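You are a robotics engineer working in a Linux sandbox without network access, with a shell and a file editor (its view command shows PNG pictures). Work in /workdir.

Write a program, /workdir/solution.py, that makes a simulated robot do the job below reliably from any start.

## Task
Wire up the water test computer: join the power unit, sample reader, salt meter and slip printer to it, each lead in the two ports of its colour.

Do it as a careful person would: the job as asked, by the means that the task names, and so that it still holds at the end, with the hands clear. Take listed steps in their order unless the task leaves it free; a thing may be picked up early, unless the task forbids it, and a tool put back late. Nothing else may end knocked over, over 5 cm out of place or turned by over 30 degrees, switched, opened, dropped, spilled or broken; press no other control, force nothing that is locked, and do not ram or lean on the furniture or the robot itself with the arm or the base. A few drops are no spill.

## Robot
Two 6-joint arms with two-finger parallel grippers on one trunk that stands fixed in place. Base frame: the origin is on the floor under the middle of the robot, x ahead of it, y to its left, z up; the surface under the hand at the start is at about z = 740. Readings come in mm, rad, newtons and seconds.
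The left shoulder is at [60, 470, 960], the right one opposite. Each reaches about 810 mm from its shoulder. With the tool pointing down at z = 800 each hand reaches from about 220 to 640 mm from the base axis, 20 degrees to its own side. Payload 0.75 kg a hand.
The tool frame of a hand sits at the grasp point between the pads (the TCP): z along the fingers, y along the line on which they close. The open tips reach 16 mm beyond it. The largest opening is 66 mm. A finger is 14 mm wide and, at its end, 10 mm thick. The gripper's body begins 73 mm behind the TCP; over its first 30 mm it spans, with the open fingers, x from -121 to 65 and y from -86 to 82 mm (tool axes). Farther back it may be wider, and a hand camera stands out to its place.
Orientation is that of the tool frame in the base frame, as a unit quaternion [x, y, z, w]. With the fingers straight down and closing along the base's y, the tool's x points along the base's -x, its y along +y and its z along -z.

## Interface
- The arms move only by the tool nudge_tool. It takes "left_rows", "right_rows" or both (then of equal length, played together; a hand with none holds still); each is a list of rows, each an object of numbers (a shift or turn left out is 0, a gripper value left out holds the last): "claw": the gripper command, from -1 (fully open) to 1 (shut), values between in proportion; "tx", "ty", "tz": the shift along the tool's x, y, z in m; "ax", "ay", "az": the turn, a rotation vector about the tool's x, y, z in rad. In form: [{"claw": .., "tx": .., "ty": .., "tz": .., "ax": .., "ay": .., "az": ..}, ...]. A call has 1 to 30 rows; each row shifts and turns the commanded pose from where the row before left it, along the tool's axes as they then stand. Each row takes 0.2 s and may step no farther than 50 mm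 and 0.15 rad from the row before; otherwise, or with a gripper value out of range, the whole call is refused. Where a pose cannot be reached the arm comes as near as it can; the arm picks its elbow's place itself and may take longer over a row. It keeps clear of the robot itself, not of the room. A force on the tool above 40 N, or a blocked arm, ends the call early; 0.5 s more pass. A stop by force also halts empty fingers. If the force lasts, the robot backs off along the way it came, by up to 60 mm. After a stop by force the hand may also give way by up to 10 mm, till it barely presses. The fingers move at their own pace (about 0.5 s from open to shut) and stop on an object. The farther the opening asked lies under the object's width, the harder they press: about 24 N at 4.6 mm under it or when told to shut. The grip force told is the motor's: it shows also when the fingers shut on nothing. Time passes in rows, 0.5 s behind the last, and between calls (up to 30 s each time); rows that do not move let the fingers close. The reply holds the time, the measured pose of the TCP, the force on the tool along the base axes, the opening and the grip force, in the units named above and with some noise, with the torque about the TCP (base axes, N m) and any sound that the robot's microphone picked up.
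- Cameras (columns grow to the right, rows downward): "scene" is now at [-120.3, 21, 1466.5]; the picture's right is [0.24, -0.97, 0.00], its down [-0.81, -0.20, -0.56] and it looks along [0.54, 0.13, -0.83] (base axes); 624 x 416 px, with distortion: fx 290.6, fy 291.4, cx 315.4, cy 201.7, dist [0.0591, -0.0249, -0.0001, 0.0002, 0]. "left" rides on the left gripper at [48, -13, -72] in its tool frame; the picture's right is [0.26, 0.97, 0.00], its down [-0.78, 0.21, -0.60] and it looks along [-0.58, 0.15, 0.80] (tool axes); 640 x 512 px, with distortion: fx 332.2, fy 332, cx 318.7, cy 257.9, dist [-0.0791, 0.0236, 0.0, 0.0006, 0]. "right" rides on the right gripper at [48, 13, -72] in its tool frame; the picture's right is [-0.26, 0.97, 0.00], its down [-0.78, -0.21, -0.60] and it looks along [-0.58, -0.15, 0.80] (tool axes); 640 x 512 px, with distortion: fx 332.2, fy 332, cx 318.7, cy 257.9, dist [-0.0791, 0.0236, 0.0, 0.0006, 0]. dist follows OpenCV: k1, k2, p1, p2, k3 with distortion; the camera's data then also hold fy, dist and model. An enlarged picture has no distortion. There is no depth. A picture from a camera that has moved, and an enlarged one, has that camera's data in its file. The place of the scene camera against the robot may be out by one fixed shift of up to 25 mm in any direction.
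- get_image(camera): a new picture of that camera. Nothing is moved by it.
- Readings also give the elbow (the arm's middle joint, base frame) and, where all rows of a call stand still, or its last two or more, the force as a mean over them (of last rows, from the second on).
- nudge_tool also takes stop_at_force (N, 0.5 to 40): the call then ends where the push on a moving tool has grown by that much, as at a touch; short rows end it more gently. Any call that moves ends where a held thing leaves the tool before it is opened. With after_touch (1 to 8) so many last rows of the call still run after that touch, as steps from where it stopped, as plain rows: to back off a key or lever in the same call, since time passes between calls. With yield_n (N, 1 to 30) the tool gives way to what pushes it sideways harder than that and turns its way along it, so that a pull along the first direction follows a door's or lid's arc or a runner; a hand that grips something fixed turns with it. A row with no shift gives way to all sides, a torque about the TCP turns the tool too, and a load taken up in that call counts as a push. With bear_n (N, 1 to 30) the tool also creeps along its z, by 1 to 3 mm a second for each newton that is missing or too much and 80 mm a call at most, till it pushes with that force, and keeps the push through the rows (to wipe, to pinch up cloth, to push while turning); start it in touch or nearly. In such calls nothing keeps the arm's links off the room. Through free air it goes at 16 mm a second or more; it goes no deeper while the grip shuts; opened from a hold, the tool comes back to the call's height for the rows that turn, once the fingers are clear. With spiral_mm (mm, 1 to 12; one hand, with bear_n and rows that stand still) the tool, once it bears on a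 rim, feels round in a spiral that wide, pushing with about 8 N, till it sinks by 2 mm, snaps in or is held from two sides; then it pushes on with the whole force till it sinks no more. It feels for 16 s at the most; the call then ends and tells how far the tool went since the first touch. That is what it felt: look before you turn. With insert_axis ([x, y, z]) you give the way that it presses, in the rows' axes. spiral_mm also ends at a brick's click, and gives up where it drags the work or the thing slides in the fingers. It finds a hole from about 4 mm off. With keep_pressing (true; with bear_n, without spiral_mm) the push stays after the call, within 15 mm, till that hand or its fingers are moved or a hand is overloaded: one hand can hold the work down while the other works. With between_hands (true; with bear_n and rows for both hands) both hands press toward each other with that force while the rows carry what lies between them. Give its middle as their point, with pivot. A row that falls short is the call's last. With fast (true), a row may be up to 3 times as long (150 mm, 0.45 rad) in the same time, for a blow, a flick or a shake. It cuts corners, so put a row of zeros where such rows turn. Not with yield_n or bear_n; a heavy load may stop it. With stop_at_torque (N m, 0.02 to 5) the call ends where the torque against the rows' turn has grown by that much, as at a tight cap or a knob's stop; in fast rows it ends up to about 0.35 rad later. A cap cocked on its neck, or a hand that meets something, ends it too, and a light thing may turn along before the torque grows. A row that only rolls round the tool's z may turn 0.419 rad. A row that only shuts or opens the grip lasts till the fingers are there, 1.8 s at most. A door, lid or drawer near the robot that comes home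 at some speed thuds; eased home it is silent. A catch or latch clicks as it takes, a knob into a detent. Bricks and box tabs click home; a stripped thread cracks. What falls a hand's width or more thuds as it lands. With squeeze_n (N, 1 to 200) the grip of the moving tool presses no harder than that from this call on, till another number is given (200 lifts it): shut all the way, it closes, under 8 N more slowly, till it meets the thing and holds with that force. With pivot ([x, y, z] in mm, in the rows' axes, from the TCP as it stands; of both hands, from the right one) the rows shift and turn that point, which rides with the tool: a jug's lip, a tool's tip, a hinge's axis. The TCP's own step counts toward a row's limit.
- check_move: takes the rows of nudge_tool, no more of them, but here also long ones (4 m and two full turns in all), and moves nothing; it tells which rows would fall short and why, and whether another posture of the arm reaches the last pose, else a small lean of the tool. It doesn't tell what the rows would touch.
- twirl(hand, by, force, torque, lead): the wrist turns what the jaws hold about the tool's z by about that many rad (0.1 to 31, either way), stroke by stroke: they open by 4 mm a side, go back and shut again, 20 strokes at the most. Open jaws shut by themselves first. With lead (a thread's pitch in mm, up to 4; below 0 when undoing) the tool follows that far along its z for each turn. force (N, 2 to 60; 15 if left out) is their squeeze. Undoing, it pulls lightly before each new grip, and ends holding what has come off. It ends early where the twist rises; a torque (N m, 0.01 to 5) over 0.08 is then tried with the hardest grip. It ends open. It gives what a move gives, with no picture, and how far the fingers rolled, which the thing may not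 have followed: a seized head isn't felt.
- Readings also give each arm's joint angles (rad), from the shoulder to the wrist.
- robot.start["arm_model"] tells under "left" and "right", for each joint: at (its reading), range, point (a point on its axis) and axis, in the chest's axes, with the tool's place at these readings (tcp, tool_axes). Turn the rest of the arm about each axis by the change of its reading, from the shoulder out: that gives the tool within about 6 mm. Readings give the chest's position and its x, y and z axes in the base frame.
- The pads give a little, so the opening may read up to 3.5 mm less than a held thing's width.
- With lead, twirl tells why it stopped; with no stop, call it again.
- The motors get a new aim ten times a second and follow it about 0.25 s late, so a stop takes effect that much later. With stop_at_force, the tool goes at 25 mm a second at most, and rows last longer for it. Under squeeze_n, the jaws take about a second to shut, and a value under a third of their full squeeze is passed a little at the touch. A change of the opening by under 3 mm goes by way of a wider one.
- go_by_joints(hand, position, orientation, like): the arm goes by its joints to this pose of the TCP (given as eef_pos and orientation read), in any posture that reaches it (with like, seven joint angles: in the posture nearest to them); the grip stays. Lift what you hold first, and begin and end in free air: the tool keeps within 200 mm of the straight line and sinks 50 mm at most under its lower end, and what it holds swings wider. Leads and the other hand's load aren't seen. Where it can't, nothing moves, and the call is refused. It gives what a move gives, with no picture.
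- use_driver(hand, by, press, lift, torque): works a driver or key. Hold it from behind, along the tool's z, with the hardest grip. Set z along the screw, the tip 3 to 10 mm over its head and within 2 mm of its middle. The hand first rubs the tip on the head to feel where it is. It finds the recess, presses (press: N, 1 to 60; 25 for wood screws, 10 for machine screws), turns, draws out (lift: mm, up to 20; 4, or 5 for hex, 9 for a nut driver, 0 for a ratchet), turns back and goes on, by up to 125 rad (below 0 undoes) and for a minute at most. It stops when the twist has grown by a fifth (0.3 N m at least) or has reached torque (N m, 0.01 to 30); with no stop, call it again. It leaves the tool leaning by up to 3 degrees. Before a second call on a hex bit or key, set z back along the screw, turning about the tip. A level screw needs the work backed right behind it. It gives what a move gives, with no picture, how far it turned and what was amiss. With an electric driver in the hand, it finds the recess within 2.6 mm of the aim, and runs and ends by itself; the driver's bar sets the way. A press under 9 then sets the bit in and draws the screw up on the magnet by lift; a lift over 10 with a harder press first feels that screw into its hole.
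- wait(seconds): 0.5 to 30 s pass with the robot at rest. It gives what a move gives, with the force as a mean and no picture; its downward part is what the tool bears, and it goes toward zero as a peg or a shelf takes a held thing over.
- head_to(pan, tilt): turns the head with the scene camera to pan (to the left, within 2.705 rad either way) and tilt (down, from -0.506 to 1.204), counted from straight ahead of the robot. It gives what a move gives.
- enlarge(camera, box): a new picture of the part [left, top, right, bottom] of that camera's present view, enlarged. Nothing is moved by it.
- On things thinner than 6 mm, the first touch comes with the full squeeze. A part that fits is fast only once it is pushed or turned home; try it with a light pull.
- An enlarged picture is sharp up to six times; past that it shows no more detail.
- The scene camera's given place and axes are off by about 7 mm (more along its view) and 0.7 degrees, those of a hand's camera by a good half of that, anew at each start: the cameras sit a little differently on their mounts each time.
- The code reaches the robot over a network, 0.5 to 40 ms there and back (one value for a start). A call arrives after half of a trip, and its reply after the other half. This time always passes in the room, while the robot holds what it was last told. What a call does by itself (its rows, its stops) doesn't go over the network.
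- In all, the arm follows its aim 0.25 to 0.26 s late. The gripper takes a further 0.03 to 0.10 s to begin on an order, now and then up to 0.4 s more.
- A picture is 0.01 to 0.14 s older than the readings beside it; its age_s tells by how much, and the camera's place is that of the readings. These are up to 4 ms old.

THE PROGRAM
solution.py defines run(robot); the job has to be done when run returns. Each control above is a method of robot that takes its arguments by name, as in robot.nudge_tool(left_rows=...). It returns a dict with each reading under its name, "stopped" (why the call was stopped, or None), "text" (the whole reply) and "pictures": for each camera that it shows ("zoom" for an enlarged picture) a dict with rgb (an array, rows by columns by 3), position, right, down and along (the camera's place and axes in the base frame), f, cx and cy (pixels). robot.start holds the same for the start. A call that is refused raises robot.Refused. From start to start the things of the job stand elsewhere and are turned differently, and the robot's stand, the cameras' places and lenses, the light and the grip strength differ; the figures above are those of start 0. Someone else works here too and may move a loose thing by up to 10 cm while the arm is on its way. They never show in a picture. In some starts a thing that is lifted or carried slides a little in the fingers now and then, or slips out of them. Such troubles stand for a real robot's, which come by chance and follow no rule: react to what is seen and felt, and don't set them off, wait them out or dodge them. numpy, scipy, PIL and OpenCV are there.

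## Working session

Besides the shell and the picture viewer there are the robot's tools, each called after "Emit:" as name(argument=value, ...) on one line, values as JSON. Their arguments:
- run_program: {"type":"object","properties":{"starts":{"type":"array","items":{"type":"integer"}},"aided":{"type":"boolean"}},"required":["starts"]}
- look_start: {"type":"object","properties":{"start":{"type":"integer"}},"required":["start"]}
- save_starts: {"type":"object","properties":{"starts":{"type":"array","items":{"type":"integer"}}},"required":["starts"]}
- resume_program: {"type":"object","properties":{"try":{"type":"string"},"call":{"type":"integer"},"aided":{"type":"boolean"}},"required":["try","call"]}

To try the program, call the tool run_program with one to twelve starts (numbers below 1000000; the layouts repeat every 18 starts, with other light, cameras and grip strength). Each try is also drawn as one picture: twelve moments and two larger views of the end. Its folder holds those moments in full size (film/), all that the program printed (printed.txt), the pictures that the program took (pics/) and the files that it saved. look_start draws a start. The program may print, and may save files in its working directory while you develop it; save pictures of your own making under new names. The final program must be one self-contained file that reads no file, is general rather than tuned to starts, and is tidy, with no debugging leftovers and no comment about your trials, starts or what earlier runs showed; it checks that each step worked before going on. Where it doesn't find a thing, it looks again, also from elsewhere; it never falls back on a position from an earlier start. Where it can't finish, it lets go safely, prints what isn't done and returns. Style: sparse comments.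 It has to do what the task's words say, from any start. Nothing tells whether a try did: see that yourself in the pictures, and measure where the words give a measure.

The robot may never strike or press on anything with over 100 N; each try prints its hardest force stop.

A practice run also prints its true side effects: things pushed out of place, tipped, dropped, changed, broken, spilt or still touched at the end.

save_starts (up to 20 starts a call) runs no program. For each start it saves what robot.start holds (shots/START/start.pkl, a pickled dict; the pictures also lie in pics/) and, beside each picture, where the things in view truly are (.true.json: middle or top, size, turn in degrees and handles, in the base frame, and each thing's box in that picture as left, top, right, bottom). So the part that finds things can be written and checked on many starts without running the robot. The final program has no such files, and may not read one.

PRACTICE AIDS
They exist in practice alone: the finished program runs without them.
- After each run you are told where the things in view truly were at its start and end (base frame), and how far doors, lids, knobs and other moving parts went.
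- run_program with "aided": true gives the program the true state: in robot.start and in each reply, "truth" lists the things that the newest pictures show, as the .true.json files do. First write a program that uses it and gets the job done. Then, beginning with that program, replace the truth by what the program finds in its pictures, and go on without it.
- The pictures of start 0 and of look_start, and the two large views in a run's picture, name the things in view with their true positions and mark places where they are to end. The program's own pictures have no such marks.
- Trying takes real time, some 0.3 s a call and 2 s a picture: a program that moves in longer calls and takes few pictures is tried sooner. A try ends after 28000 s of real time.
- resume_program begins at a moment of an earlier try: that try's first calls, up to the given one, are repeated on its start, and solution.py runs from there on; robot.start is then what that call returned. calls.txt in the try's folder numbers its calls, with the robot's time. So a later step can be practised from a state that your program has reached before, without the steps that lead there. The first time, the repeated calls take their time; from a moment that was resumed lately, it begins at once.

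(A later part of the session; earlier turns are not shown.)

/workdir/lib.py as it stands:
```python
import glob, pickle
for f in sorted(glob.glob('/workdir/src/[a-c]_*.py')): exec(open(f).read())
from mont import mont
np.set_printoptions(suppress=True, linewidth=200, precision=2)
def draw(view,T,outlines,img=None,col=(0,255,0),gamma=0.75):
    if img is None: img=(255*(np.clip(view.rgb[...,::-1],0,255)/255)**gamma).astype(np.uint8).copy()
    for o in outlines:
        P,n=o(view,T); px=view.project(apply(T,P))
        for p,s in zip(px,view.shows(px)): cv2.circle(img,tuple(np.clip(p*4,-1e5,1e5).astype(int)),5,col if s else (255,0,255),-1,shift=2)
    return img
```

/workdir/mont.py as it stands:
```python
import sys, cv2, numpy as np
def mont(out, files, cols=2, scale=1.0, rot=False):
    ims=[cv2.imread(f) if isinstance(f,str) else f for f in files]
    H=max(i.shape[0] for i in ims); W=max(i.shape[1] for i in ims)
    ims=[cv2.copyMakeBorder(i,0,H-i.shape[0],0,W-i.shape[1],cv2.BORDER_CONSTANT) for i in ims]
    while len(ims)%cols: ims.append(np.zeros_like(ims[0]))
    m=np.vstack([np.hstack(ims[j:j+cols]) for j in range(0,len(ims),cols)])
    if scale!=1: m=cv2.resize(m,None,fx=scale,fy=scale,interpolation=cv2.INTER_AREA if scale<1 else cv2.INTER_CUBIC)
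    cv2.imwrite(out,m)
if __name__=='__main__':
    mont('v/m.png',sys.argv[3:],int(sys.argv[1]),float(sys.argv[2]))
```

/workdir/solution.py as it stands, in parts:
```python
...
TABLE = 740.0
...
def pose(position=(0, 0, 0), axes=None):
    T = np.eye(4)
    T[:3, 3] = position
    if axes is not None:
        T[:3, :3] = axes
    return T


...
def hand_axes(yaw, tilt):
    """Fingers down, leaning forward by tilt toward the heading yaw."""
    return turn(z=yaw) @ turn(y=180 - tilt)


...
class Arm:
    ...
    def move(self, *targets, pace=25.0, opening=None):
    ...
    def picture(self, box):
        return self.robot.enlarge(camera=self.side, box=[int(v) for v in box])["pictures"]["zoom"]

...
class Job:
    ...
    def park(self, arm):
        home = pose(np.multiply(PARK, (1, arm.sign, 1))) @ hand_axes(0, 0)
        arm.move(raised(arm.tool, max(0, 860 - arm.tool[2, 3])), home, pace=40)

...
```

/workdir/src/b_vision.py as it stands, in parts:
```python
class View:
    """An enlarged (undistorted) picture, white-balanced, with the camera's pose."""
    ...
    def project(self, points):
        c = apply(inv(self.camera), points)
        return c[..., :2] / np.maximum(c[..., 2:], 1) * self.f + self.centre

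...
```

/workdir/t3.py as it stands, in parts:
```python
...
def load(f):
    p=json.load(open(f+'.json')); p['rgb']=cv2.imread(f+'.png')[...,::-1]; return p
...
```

```bash
cd /workdir; ls runs | tail -3; cat runs/010_start7/log.txt | cut -c1-420; grep -hE "(left|right) -?[0-9]" runs/010_start15/log.txt runs/010_start18/log.txt
```

```text
010_start15
010_start18
010_start7
#8 p0 ok (stopped, text, every row is in reach, pictures) every row is in reach None
#9 p0 far  right hand would fall short: row 1, 2 (row 1: the arm is stretched; short by 145.0 mm and 0.07 rad; no clear posture reaches the last pose from here) None
#10 p0 near200_-15  every row is in reach None
#11 p0 near200_0  right hand would fall short: row 2 (row 2: the arm would meet the robot's body; short by 32.0 mm and 0.0 rad; no clear posture reaches the last pose from here; it does with the tool turned by [-0.192, 0.192, 0.0] rad about the base axes) None
#12 p0 near200_20  right hand would fall short: row 1, 2 (row 1: the arm would meet the robot's body; short by 5.0 mm and 0.0 rad; no clear posture reaches the last pose from here; it does with the tool turned by [0.0, 0.524, 0.017] rad about the base axes) None
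#13 p0 near230_-15  every row is in reach None
#14 p0 near230_0  right hand would fall short: row 2 (row 2: the arm would meet the robot's body; short by 5.0 mm and 0.0 rad; no clear posture reaches the last pose from here; it does with the tool turned by [-0.192, 0.192, 0.0] rad about the base axes) None
#15 p0 near230_20  right hand would fall short: row 2 (row 2: the arm would meet the robot's body; short by 29.0 mm and 0.0 rad; no clear posture reaches the last pose from here; it does with the tool turned by [0.0, 0.524, 0.017] rad about the base axes) None
#16 p0 near260_-15  every row is in reach None
#17 p0 near260_0  every row is in reach None
#18 p0 near260_20  right hand would fall short: row 2 (row 2: the arm would meet the robot's body; short by 22.0 mm and 0.0 rad; no clear posture reaches the last pose from here; it does with the tool turned by [-0.175, 0.192, -0.07] rad about the base axes) None
#19 p0 near290_-15  every row is in reach None
#20 p0 near290_0  every row is in reach None
#21 p0 near290_20  every row is in reach None
#26 p0 left 0 [-2.4 4.7 -6.5 0.3 0.2 -0.4] 0.89 1.62
#31 p0 left 50 [-1.2 4.6 -6.4 0.2 0.1 -0.4] 0.97 1.65
#36 p0 left -50 [-2.0 5.3 -5.8 0.3 0.0 -0.5] 0.96 1.94
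#42 p0 right 0 [1.7 -0.9 3.9 0.1 -0.1 -0.4] 0.92 1.84
#47 p0 right 50 [2.1 -0.7 4.1 -0.1 -0.2 -0.3] 0.77 1.84
#52 p0 right -50 [1.5 -1.7 4.0 -0.1 -0.1 -0.4] 0.88 1.88
#26 p0 left 0 [2.3 5.5 -1.4 -0.0 -0.1 0.2] 0.91 2.18
#31 p0 left 50 [2.7 5.1 -2.1 0.1 -0.0 0.1] 0.90 1.61
#36 p0 left -50 [2.5 6.6 -1.5 0.1 0.0 0.2] 0.98 1.94
#42 p0 right 0 [-0.5 7.7 -2.5 -0.4 0.3 -0.4] 0.87 2.06
#47 p0 right 50 [-0.5 8.4 -2.4 -0.3 0.4 -0.3] 0.75 1.80
#52 p0 right -50 [-0.8 8.2 -2.6 -0.2 0.3 -0.3] 0.95 1.87
#26 p0 left 0 [0.7 5.8 -2.7 0.2 0.2 -0.6] 0.98 1.79
#31 p0 left 50 [0.9 5.6 -2.8 0.2 0.1 -0.6] 0.89 1.77
#36 p0 left -50 [1.9 5.8 -2.7 0.2 0.0 -0.6] 0.93 1.78
#42 p0 right 0 [0.9 3.3 5.8 -0.1 -0.2 0.0] 0.96 1.80
#47 p0 right 50 [1.3 3.2 5.4 -0.1 -0.2 -0.0] 0.96 1.77
#52 p0 right -50 [1.2 3.7 6.1 -0.1 -0.2 -0.0] 0.94 1.85
```

```bash
cd /workdir && cat > tmap.py <<'E'
from lib import *
def tmap(tiles, s=1.5, z=743):
    xs=np.arange(560,120,-1/s); ys=np.arange(560,-520,-1/s)
    P=np.stack([*np.meshgrid(xs,ys,indexing='ij'),np.full((len(xs),len(ys)),z)],-1)
    out=np.zeros(P.shape[:2]+(3,),np.float32)
    for t in tiles:
        v=View(t); px=v.project(P).astype(np.float32); ok=np.all((px>2)&(px<v.size-3),-1)
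        im=cv2.remap(v.rgb,px[...,0],px[...,1],cv2.INTER_CUBIC); out[ok]=im[ok]
    return np.clip(out[...,::-1],0,255).astype(np.uint8)
if __name__=='__main__':
    ims=[tmap(pickle.load(open(f'runs/010_start{s}/P.pkl','rb'))['tiles'],1.0) for s in (7,15,18)]
    mont('v/m.png',ims,1,1.0)
E
python3 tmap.py; python3 -c "
import pickle
P=pickle.load(open('/workdir/runs/010_start7/P.pkl','rb'));print(P['start']['arm_model']['left']); print(P['tiles'][0]['rgb'].shape,P['tiles'][0]['f'])"
```

```text
{'at': [0.90426, 0.28431, 0.0, 1.25489, 0.00035, 1.61548, 0.90426], 'range': [[-3.05433, 3.05433], [-1.81514, 1.22173], [0.0, 0.0], [0.03491, 3.10669], [-3.05433, 3.05433], [-1.8326, 2.19911], [-3.05433, 3.05433]], 'point': [[60.0, 470.0, -48.1], [60.0, 470.0, 0.0], [60.0, 470.0, 0.0], [147.4, 358.9, 271.2], [271.0, 201.8, 277.5], [332.7, 123.2, 280.7], [331.9, 124.3, 176.0]], 'axis': [[0.0, 0.0, -1.0], [0.786, 0.6182, 0.0], [0.0, 0.0, 0.0], [0.786, 0.6182, 0.0], [-0.6179, 0.7856, -0.0315], [0.786, 0.6182, -0.0004], [0.0084, -0.0101, 0.9999]], 'slides': [False, False, False, False, False, False, False], 'tcp': [331.1, 125.3, 81.0], 'tool_axes': [[-1.0, -0.0008, 0.0076], [-0.0007, 0.9999, 0.0101], [-0.0076, 0.0101, -0.9999]]}
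(414, 624, 3) 947.3
```

View /workdir/v/m.png

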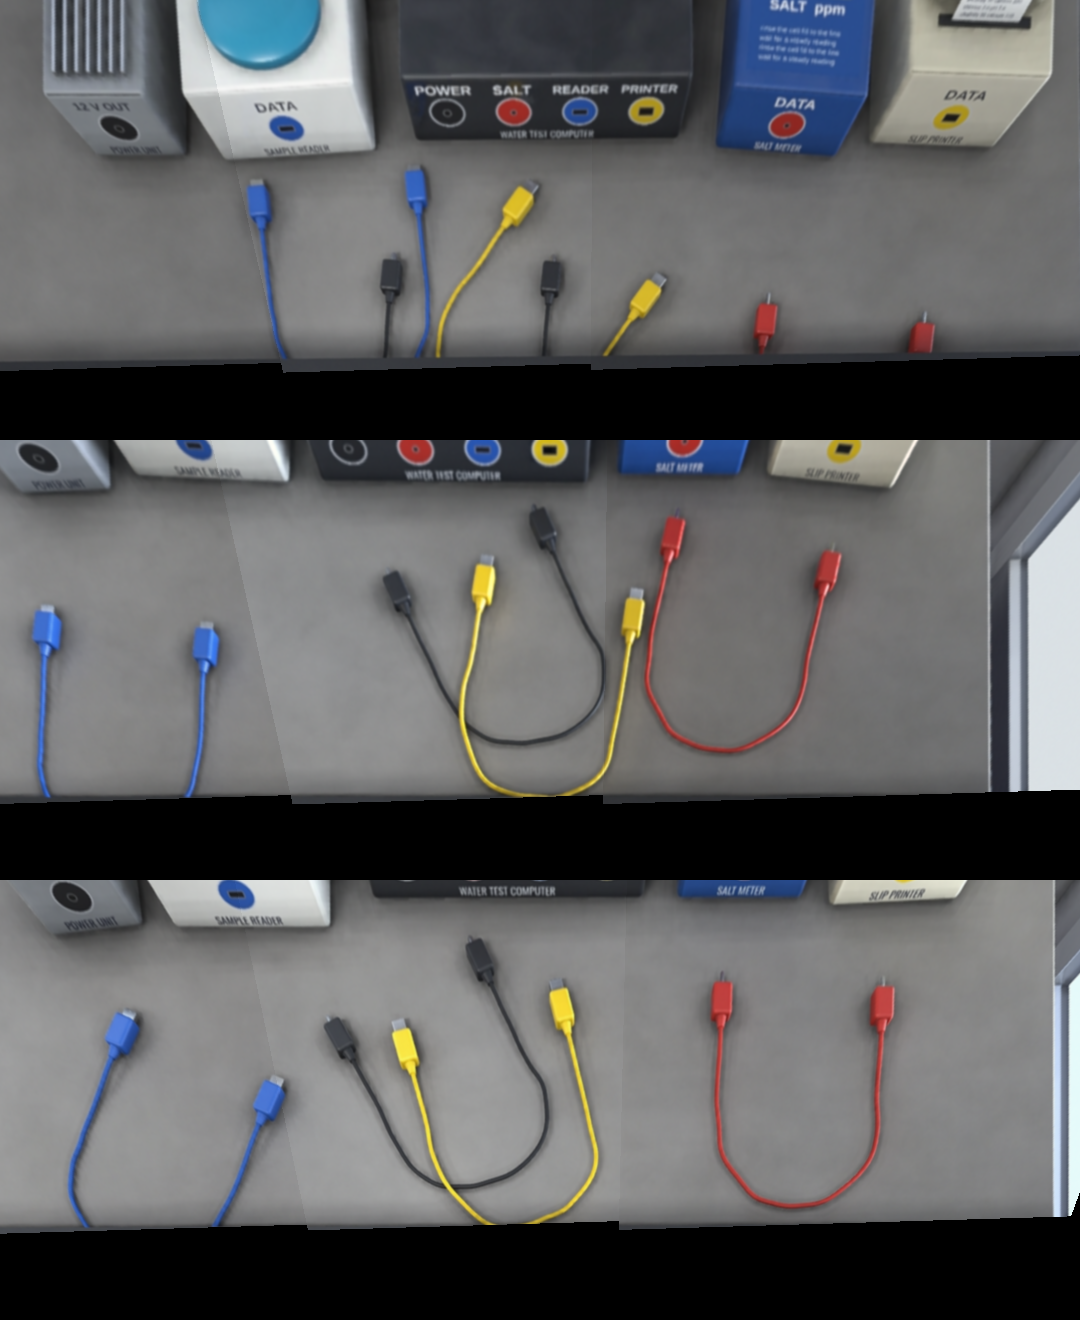

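```bash
cd /workdir && python3 - <<'E'
import json,glob,cv2
from mont import mont
ims=[]
for s in range(18):
    f=glob.glob(f'shots/{s}/pics/*scene.true.json')[0]
    T={t['name']:t for t in json.load(open(f))['things']}
    print(s,[(k[:3],int(t['centre'][2])) for k,t in T.items() if 'lead' in k],end=' | ')
    b=[T[k]['box'] for k in ('black lead','yellow lead') if k in T]
    cx=(min(x[0] for x in b)+max(x[2] for x in b))//2; cy=(min(x[1] for x in b)+max(x[3] for x in b))//2
    im=cv2.imread(f.replace('.true.json','.png'))[max(cy-40,0):cy+40,cx-65:cx+65]
    im=cv2.resize(im,None,fx=2.4,fy=2.4,interpolation=cv2.INTER_CUBIC); cv2.putText(im,str(s),(3,18),0,0.6,(0,255,0),2); ims.append(im)
mont('v/m.png',ims,4,1.0)
E
```

```text
0 [('blu', 743), ('bla', 743), ('yel', 744), ('red', 743)] | 1 [('blu', 743), ('bla', 744), ('yel', 743), ('red', 743)] | 2 [('blu', 743), ('bla', 744), ('yel', 743), ('red', 743)] | 3 [('blu', 743), ('bla', 743), ('yel', 743), ('red', 743)] | 4 [('blu', 743), ('bla', 743), ('yel', 743), ('red', 743)] | 5 [('blu', 743), ('bla', 743), ('yel', 743), ('red', 743)] | 6 [('blu', 744), ('bla', 743), ('yel', 743), ('red', 743)] | 7 [('blu', 743), ('bla', 744), ('yel', 743), ('red', 739)] | 8 [('blu', 743), ('bla', 743), ('yel', 743), ('red', 741)] | 9 [('blu', 743), ('bla', 744), ('yel', 744), ('red', 743)] | 10 [('blu', 743), ('bla', 743), ('yel', 743), ('red', 743)] | 11 [('blu', 742), ('bla', 743), ('yel', 743), ('red', 743)] | 12 [('blu', 741), ('bla', 743), ('yel', 744), ('red', 743)] | 13 [('blu', 743), ('bla', 744), ('yel', 743), ('red', 743)] | 14 [('blu', 743), ('bla', 744), ('yel', 743), ('red', 743)] | 15 [('blu', 742), ('bla', 743), ('yel', 744), ('red', 743)] | 16 [('blu', 744), ('bla', 743), ('yel', 743), ('red', 743)] | 17 [('blu', 743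), ('bla', 743), ('yel', 744), ('red', 743)] | 
```

View /workdir/v/m.png

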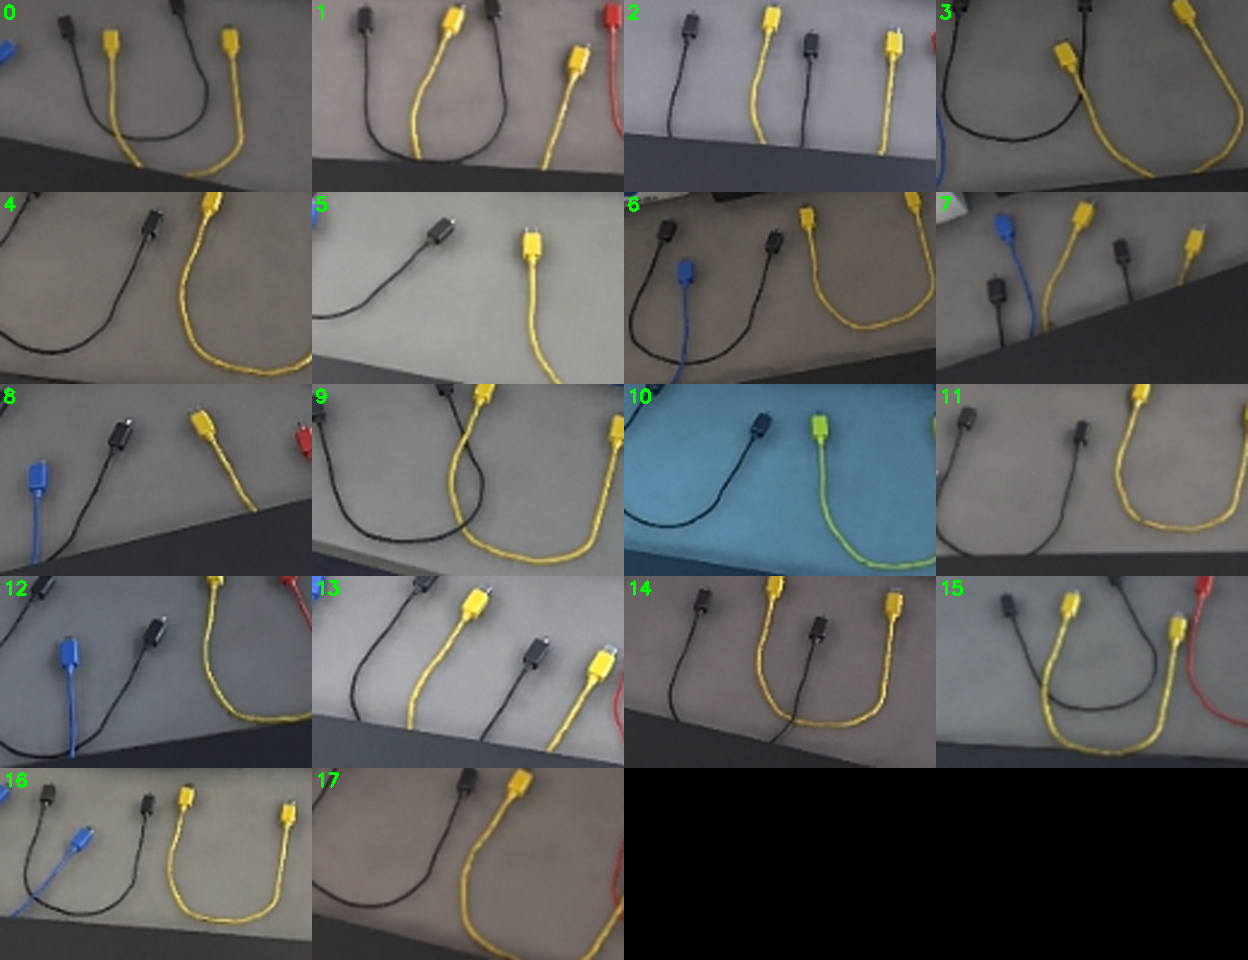

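```bash
cd /workdir && cat > /tmp/exp.py <<'E'

import pickle, time
def run(robot):
    job = Job(robot)
    P = {"start": {k: v for k, v in robot.start.items() if k != "pictures"}}
    for arm in job.arms: job.park(arm)
    robot.head_to(pan=0.03, tilt=0.95)
    whole = robot.get_image(camera="scene")["pictures"]["scene"]; P["whole"] = whole
    P["tiles"] = []
    for y in (390, 30, -330):
        middle = View(whole).project([400, y, TABLE])
        P["tiles"].append(robot.enlarge(camera="scene", box=[int(v) for v in np.r_[middle - (84, 56), middle + (84, 56)]])["pictures"]["zoom"])
    arm = job.arms[0]
    arm.move(pose((300, 180, 930)) @ hand_axes(-90, -10), pace=40)
    P["near"] = (arm.picture((0, 0, 640, 512)), arm.tool, arm.width)
    pickle.dump(P, open("P.pkl", "wb"))
E
cat src/[a-d]_*.py /tmp/exp.py src/z_debug.py > solution.py
```

```text
(no output)
```

Emit:
run_program(starts=[19,20,25,27,31,32])

```text
start 19: the program ran to its end; ended at 10 s after 9 calls; force stops 0; side effects: none; picture: runs/011_start19/film.png
truly, at the start (base frame, mm): blue lead middle [264.0, 435.0, 743.0]; blue plug middle [396.0, 491.0, 747.0], turned -100.0 degrees; blue plug middle [370.0, 339.0, 747.0], turned -100.0 degrees; black lead middle [285.0, 62.0, 744.0]; black plug middle [391.0, 155.0, 747.0], turned -82.0 degrees; black plug middle [418.0, 4.0, 747.0], turned -82.0 degrees; yellow lead middle [256.0, 14.0, 743.0]; yellow plug middle [397.0, 51.0, 747.0], turned -107.0 degrees; yellow plug middle [349.0, -96.0, 747.0], turned -108.0 degrees; red lead middle [287.0, -207.0, 743.0]; red plug middle [415.0, -139.0, 747.0], turned -94.0 degrees; red plug middle [403.0, -293.0, 747.0], turned -94.0 degrees; salt meter middle [550.0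, -128.0, 780.0], turned -94.0 degrees; test computer middle [546.0, 98.0, 877.0], turned -92.0 degrees; slip printer middle [533.0, -280.0, 805.0], turned -96.0 degrees; sample reader middle [549.0, 330.0, 791.0], turned -91.0 degrees
truly, at the end (base frame, mm): blue lead middle [264.0, 435.0, 743.0]; blue plug middle [396.0, 491.0, 747.0], turned -100.0 degrees; blue plug middle [370.0, 339.0, 747.0], turned -100.0 degrees; black lead middle [285.0, 62.0, 744.0]; black plug middle [391.0, 155.0, 747.0], turned -82.0 degrees; black plug middle [418.0, 4.0, 747.0], turned -82.0 degrees; yellow lead middle [256.0, 14.0, 743.0]; yellow plug middle [397.0, 51.0, 747.0], turned -107.0 degrees; yellow plug middle [349.0, -96.0, 747.0], turned -108.0 degrees; red lead middle [287.0, -207.0, 743.0]; red plug middle [415.0, -139.0, 747.0], turned -94.0 degrees; red plug middle [403.0, -293.0, 747.0], turned -94.0 degrees; test computer middle [546.0, 98.0, 877.0], turned -92.0 degrees; sample reader middle [549.0, 330.0, 791.0], turned -91.0 degrees; slip printer middle [533.0, -280.0, 805.0], turned -96.0 degrees; power unit middle [536.0, 469.0, 783.0], turned -93.0 degrees

start 20: the program ran to its end; ended at 11 s after 9 calls; force stops 0; side effects: none; picture: runs/011_start20/film.png
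truly, at the start (base frame, mm): blue lead middle [210.0, 312.0, 743.0]; blue plug middle [324.0, 399.0, 747.0], turned -85.0 degrees; blue plug middle [336.0, 245.0, 747.0], turned -85.0 degrees; black lead middle [239.0, 22.0, 744.0]; black plug middle [367.0, 87.0, 747.0], turned -96.0 degrees; black plug middle [351.0, -66.0, 747.0], turned -95.0 degrees; yellow lead middle [255.0, -72.0, 743.0]; yellow plug middle [388.0, -16.0, 747.0], turned -99.0 degrees; yellow plug middle [363.0, -168.0, 747.0], turned -99.0 degrees; red lead middle [249.0, -307.0, 743.0]; red plug middle [370.0, -227.0, 747.0], turned -89.0 degrees; red plug middle [373.0, -381.0, 747.0], turned -89.0 degrees; salt meter middle [528.0, -221.0, 780.0], turned -93.0 degrees; test computer middle [552.0, 9.0, 877.0], turned -90.0 degrees; slip printer middle [536.0, -376.0, 805.0], turned -96.0 degrees; sample reader middle [543.0, 245.0, 791.0], turned -87.0 degrees
truly, at the end (base frame, mm): blue lead middle [210.0, 312.0, 743.0]; blue plug middle [324.0, 399.0, 747.0], turned -85.0 degrees; blue plug middle [336.0, 245.0, 747.0], turned -85.0 degrees; black lead middle [239.0, 22.0, 744.0]; black plug middle [367.0, 87.0, 747.0], turned -96.0 degrees; black plug middle [351.0, -66.0, 747.0], turned -95.0 degrees; yellow lead middle [255.0, -72.0, 743.0]; yellow plug middle [388.0, -16.0, 747.0], turned -99.0 degrees; yellow plug middle [363.0, -168.0, 747.0], turned -99.0 degrees; red lead middle [249.0, -307.0, 743.0]; red plug middle [370.0, -227.0, 747.0], turned -89.0 degrees; red plug middle [373.0, -381.0, 747.0], turned -89.0 degrees; sample reader middle [543.0, 245.0, 791.0], turned -87.0 degrees; test computer middle [552.0, 9.0, 877.0], turned -90.0 degrees; slip printer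 middle [536.0, -376.0, 805.0], turned -96.0 degrees; power unit middle [534.0, 417.0, 783.0], turned -81.0 degrees

start 25: the program ran to its end; ended at 10 s after 9 calls; force stops 0; side effects: none; picture: runs/011_start25/film.png
truly, at the start (base frame, mm): blue lead middle [254.0, 196.0, 743.0]; blue plug middle [367.0, 283.0, 747.0], turned -85.0 degrees; blue plug middle [380.0, 129.0, 747.0], turned -85.0 degrees; black lead middle [173.0, 86.0, 744.0]; black plug middle [294.0, 154.0, 748.0], turned -96.0 degrees; black plug middle [291.0, -2.0, 747.0], turned -97.0 degrees; yellow lead middle [220.0, 39.0, 743.0]; yellow plug middle [364.0, 28.0, 747.0], turned -126.0 degrees; yellow plug middle [272.0, -95.0, 747.0], turned -127.0 degrees; red plug middle [250.0, -212.0, 747.0], turned -97.0 degrees; red plug middle [230.0, -364.0, 747.0], turned -97.0 degrees; salt meter middle [490.0, -231.0, 780.0], turned -95.0 degrees; sample reader middle [492.0, 248.0, 791.0], turned -87.0 degrees; test computer middle [505.0, 0.0, 877.0], turned -90.0 degrees; slip printer middle [496.0, -382.0, 805.0], turned -93.0 degrees; power unit middle [493.0, 399.0, 783.0], turned -91.0 degrees
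truly, at the end (base frame, mm): blue lead middle [254.0, 196.0, 743.0]; blue plug middle [367.0, 283.0, 747.0], turned -85.0 degrees; blue plug middle [380.0, 129.0, 747.0], turned -85.0 degrees; black lead middle [173.0, 86.0, 744.0]; black plug middle [294.0, 154.0, 748.0], turned -96.0 degrees; black plug middle [291.0, -2.0, 747.0], turned -97.0 degrees; yellow lead middle [220.0, 39.0, 743.0]; yellow plug middle [364.0, 28.0, 747.0], turned -126.0 degrees; yellow plug middle [272.0, -95.0, 747.0], turned -127.0 degrees; red lead middle [118.0, -272.0, 739.0]; red plug middle [250.0, -212.0, 747.0], turned -97.0 degrees; red plug middle [230.0, -364.0, 747.0], turned -97.0 degrees; sample reader middle [492.0, 248.0, 791.0], turned -87.0 degrees; slip printer middle [496.0, -382.0, 805.0], turned -93.0 degrees; test computer middle [505.0, 0.0, 877.0], turned -90.0 degrees; power unit middle [493.0, 399.0, 783.0], turned -91.0 degrees

start 27: the program ran to its end; ended at 10 s after 9 calls; force stops 0; side effects: none; picture: runs/011_start27/film.png
truly, at the start (base frame, mm): blue lead middle [328.0, 405.0, 743.0]; blue plug middle [430.0, 505.0, 747.0], turned -78.0 degrees; blue plug middle [461.0, 354.0, 747.0], turned -78.0 degrees; black lead middle [356.0, 122.0, 744.0]; black plug middle [422.0, 249.0, 747.0], turned -60.0 degrees; black plug middle [498.0, 116.0, 747.0], turned -61.0 degrees; yellow lead middle [373.0, 4.0, 744.0]; yellow plug middle [502.0, 67.0, 748.0], turned -97.0 degrees; yellow plug middle [486.0, -86.0, 747.0], turned -96.0 degrees; red lead middle [334.0, -246.0, 743.0]; red plug middle [444.0, -152.0, 747.0], turned -82.0 degrees; red plug middle [466.0, -304.0, 747.0], turned -82.0 degrees; salt meter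 middle [626.0, -123.0, 780.0], turned -89.0 degrees; test computer middle [637.0, 102.0, 877.0], turned -84.0 degrees; slip printer middle [634.0, -275.0, 805.0], turned -88.0 degrees
truly, at the end (base frame, mm): blue lead middle [328.0, 405.0, 743.0]; blue plug middle [430.0, 505.0, 747.0], turned -78.0 degrees; blue plug middle [461.0, 354.0, 747.0], turned -78.0 degrees; black lead middle [356.0, 122.0, 744.0]; black plug middle [422.0, 249.0, 747.0], turned -60.0 degrees; black plug middle [498.0, 116.0, 747.0], turned -61.0 degrees; yellow lead middle [373.0, 4.0, 744.0]; yellow plug middle [502.0, 67.0, 748.0], turned -97.0 degrees; yellow plug middle [486.0, -86.0, 747.0], turned -96.0 degrees; red lead middle [334.0, -246.0, 743.0]; red plug middle [444.0, -152.0, 747.0], turned -82.0 degrees; red plug middle [466.0, -304.0, 747.0], turned -82.0 degrees; test computer middle [637.0, 102.0, 877.0], turned -84.0 degrees; sample reader middle [635.0, 342.0, 791.0], turned -87.0 degrees; slip printer middle [634.0, -275.0, 805.0], turned -88.0 degrees

start 31: the program ran to its end; ended at 10 s after 9 calls; force stops 0; side effects: none; picture: runs/011_start31/film.png
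truly, at the start (base frame, mm): blue lead middle [249.0, 338.0, 743.0]; blue plug middle [368.0, 417.0, 747.0], turned -89.0 degrees; blue plug middle [370.0, 263.0, 747.0], turned -89.0 degrees; black lead middle [253.0, 119.0, 744.0]; black plug middle [402.0, 142.0, 747.0], turned -113.0 degrees; black plug middle [326.0, 7.0, 747.0], turned -112.0 degrees; yellow lead middle [237.0, 53.0, 743.0]; yellow plug middle [379.0, 81.0, 747.0], turned -110.0 degrees; yellow plug middle [324.0, -63.0, 747.0], turned -111.0 degrees; red lead middle [280.0, -157.0, 743.0]; red plug middle [420.0, -119.0, 747.0], turned -107.0 degrees; red plug middle [375.0, -266.0, 747.0], turned -107.0 degrees; test computer middle [551.0, 6.0, 877.0], turned -89.0 degrees; sample reader middle [541.0, 236.0, 791.0], turned -91.0 degrees; salt meter middle [547.0, -206.0, 780.0], turned -90.0 degrees
truly, at the end (base frame, mm): blue lead middle [249.0, 338.0, 743.0]; blue plug middle [368.0, 417.0, 747.0], turned -89.0 degrees; blue plug middle [370.0, 263.0, 747.0], turned -89.0 degrees; black lead middle [253.0, 119.0, 744.0]; black plug middle [402.0, 142.0, 747.0], turned -113.0 degrees; black plug middle [326.0, 7.0, 747.0], turned -112.0 degrees; yellow lead middle [237.0, 53.0, 743.0]; yellow plug middle [379.0, 81.0, 747.0], turned -110.0 degrees; yellow plug middle [324.0, -63.0, 747.0], turned -111.0 degrees; red lead middle [280.0, -157.0, 743.0]; red plug middle [420.0, -119.0, 747.0], turned -107.0 degrees; red plug middle [375.0, -266.0, 747.0], turned -107.0 degrees; sample reader middle [541.0, 236.0, 791.0], turned -91.0 degrees; test computer middle [551.0, 6.0, 877.0], turned -89.0 degrees; slip printer middle [555.0, -376.0, 805.0], turned -90.0 degrees; power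 unit middle [551.0, 399.0, 783.0], turned -93.0 degrees
truly, parts that move: white mailer right inner wall turns from 90 (shut) to 0 (open) degrees: 0 at the start, 0 to 0 on the way, 0 at the end

start 32: the program ran to its end; ended at 10 s after 9 calls; force stops 0; side effects: none; picture: runs/011_start32/film.png
truly, at the start (base frame, mm): blue lead middle [302.0, 380.0, 743.0]; blue plug middle [406.0, 479.0, 747.0], turned -79.0 degrees; blue plug middle [435.0, 327.0, 747.0], turned -79.0 degrees; black lead middle [268.0, 113.0, 744.0]; black plug middle [391.0, 185.0, 747.0], turned -91.0 degrees; black plug middle [386.0, 31.0, 747.0], turned -95.0 degrees; yellow lead middle [323.0, 18.0, 743.0]; yellow plug middle [442.0, 100.0, 747.0], turned -88.0 degrees; yellow plug middle [449.0, -54.0, 747.0], turned -87.0 degrees; red lead middle [308.0, -292.0, 743.0]; red plug middle [378.0, -165.0, 747.0], turned -61.0 degrees; red plug middle [453.0, -300.0, 747.0], turned -61.0 degrees; salt meter middle [590.0, -124.0, 780.0], turned -89.0 degrees; test computer middle [597.0, 102.0, 877.0], turned -93.0 degrees; slip printer middle [605.0, -276.0, 805.0], turned -90.0 degrees
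truly, at the end (base frame, mm): blue lead middle [302.0, 380.0, 743.0]; blue plug middle [406.0, 479.0, 747.0], turned -79.0 degrees; blue plug middle [435.0, 327.0, 747.0], turned -79.0 degrees; black lead middle [268.0, 113.0, 744.0]; black plug middle [391.0, 185.0, 747.0], turned -91.0 degrees; black plug middle [386.0, 31.0, 747.0], turned -95.0 degrees; yellow lead middle [323.0, 18.0, 743.0]; yellow plug middle [442.0, 100.0, 747.0], turned -88.0 degrees; yellow plug middle [449.0, -54.0, 747.0], turned -87.0 degrees; red lead middle [308.0, -292.0, 743.0]; red plug middle [378.0, -165.0, 747.0], turned -61.0 degrees; red plug middle [453.0, -300.0, 747.0], turned -61.0 degrees; test computer middle [597.0, 102.0, 877.0], turned -93.0 degrees; sample reader middle [600.0, 347.0, 791.0], turned -86.0 degrees; slip printer middle [605.0, -276.0, 805.0], turned -90.0 degrees; salt meter middle [590.0, -124.0, 780.0], turned -89.0 degrees
```

```bash
cd /workdir; python3 - <<'E'
from tmap import *
ims=[]
for s in (19,20,25,27,31,32):
    P=pickle.load(open(f'runs/011_start{s}/P.pkl','rb'))
    ims.append(cv2.resize(P['near'][0]['rgb'][...,::-1],None,fx=0.7,fy=0.7,interpolation=cv2.INTER_AREA))
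mont('v/m.png',ims,3,1.0)
P=pickle.load(open(f'runs/011_start27/P.pkl','rb'))
cv2.imwrite('v/n.png',cv2.resize(P['tiles'][1]['rgb'][60:360,100:420,::-1],None,fx=2,fy=2,interpolation=cv2.INTER_CUBIC))
E
```

```text
(no output)
```

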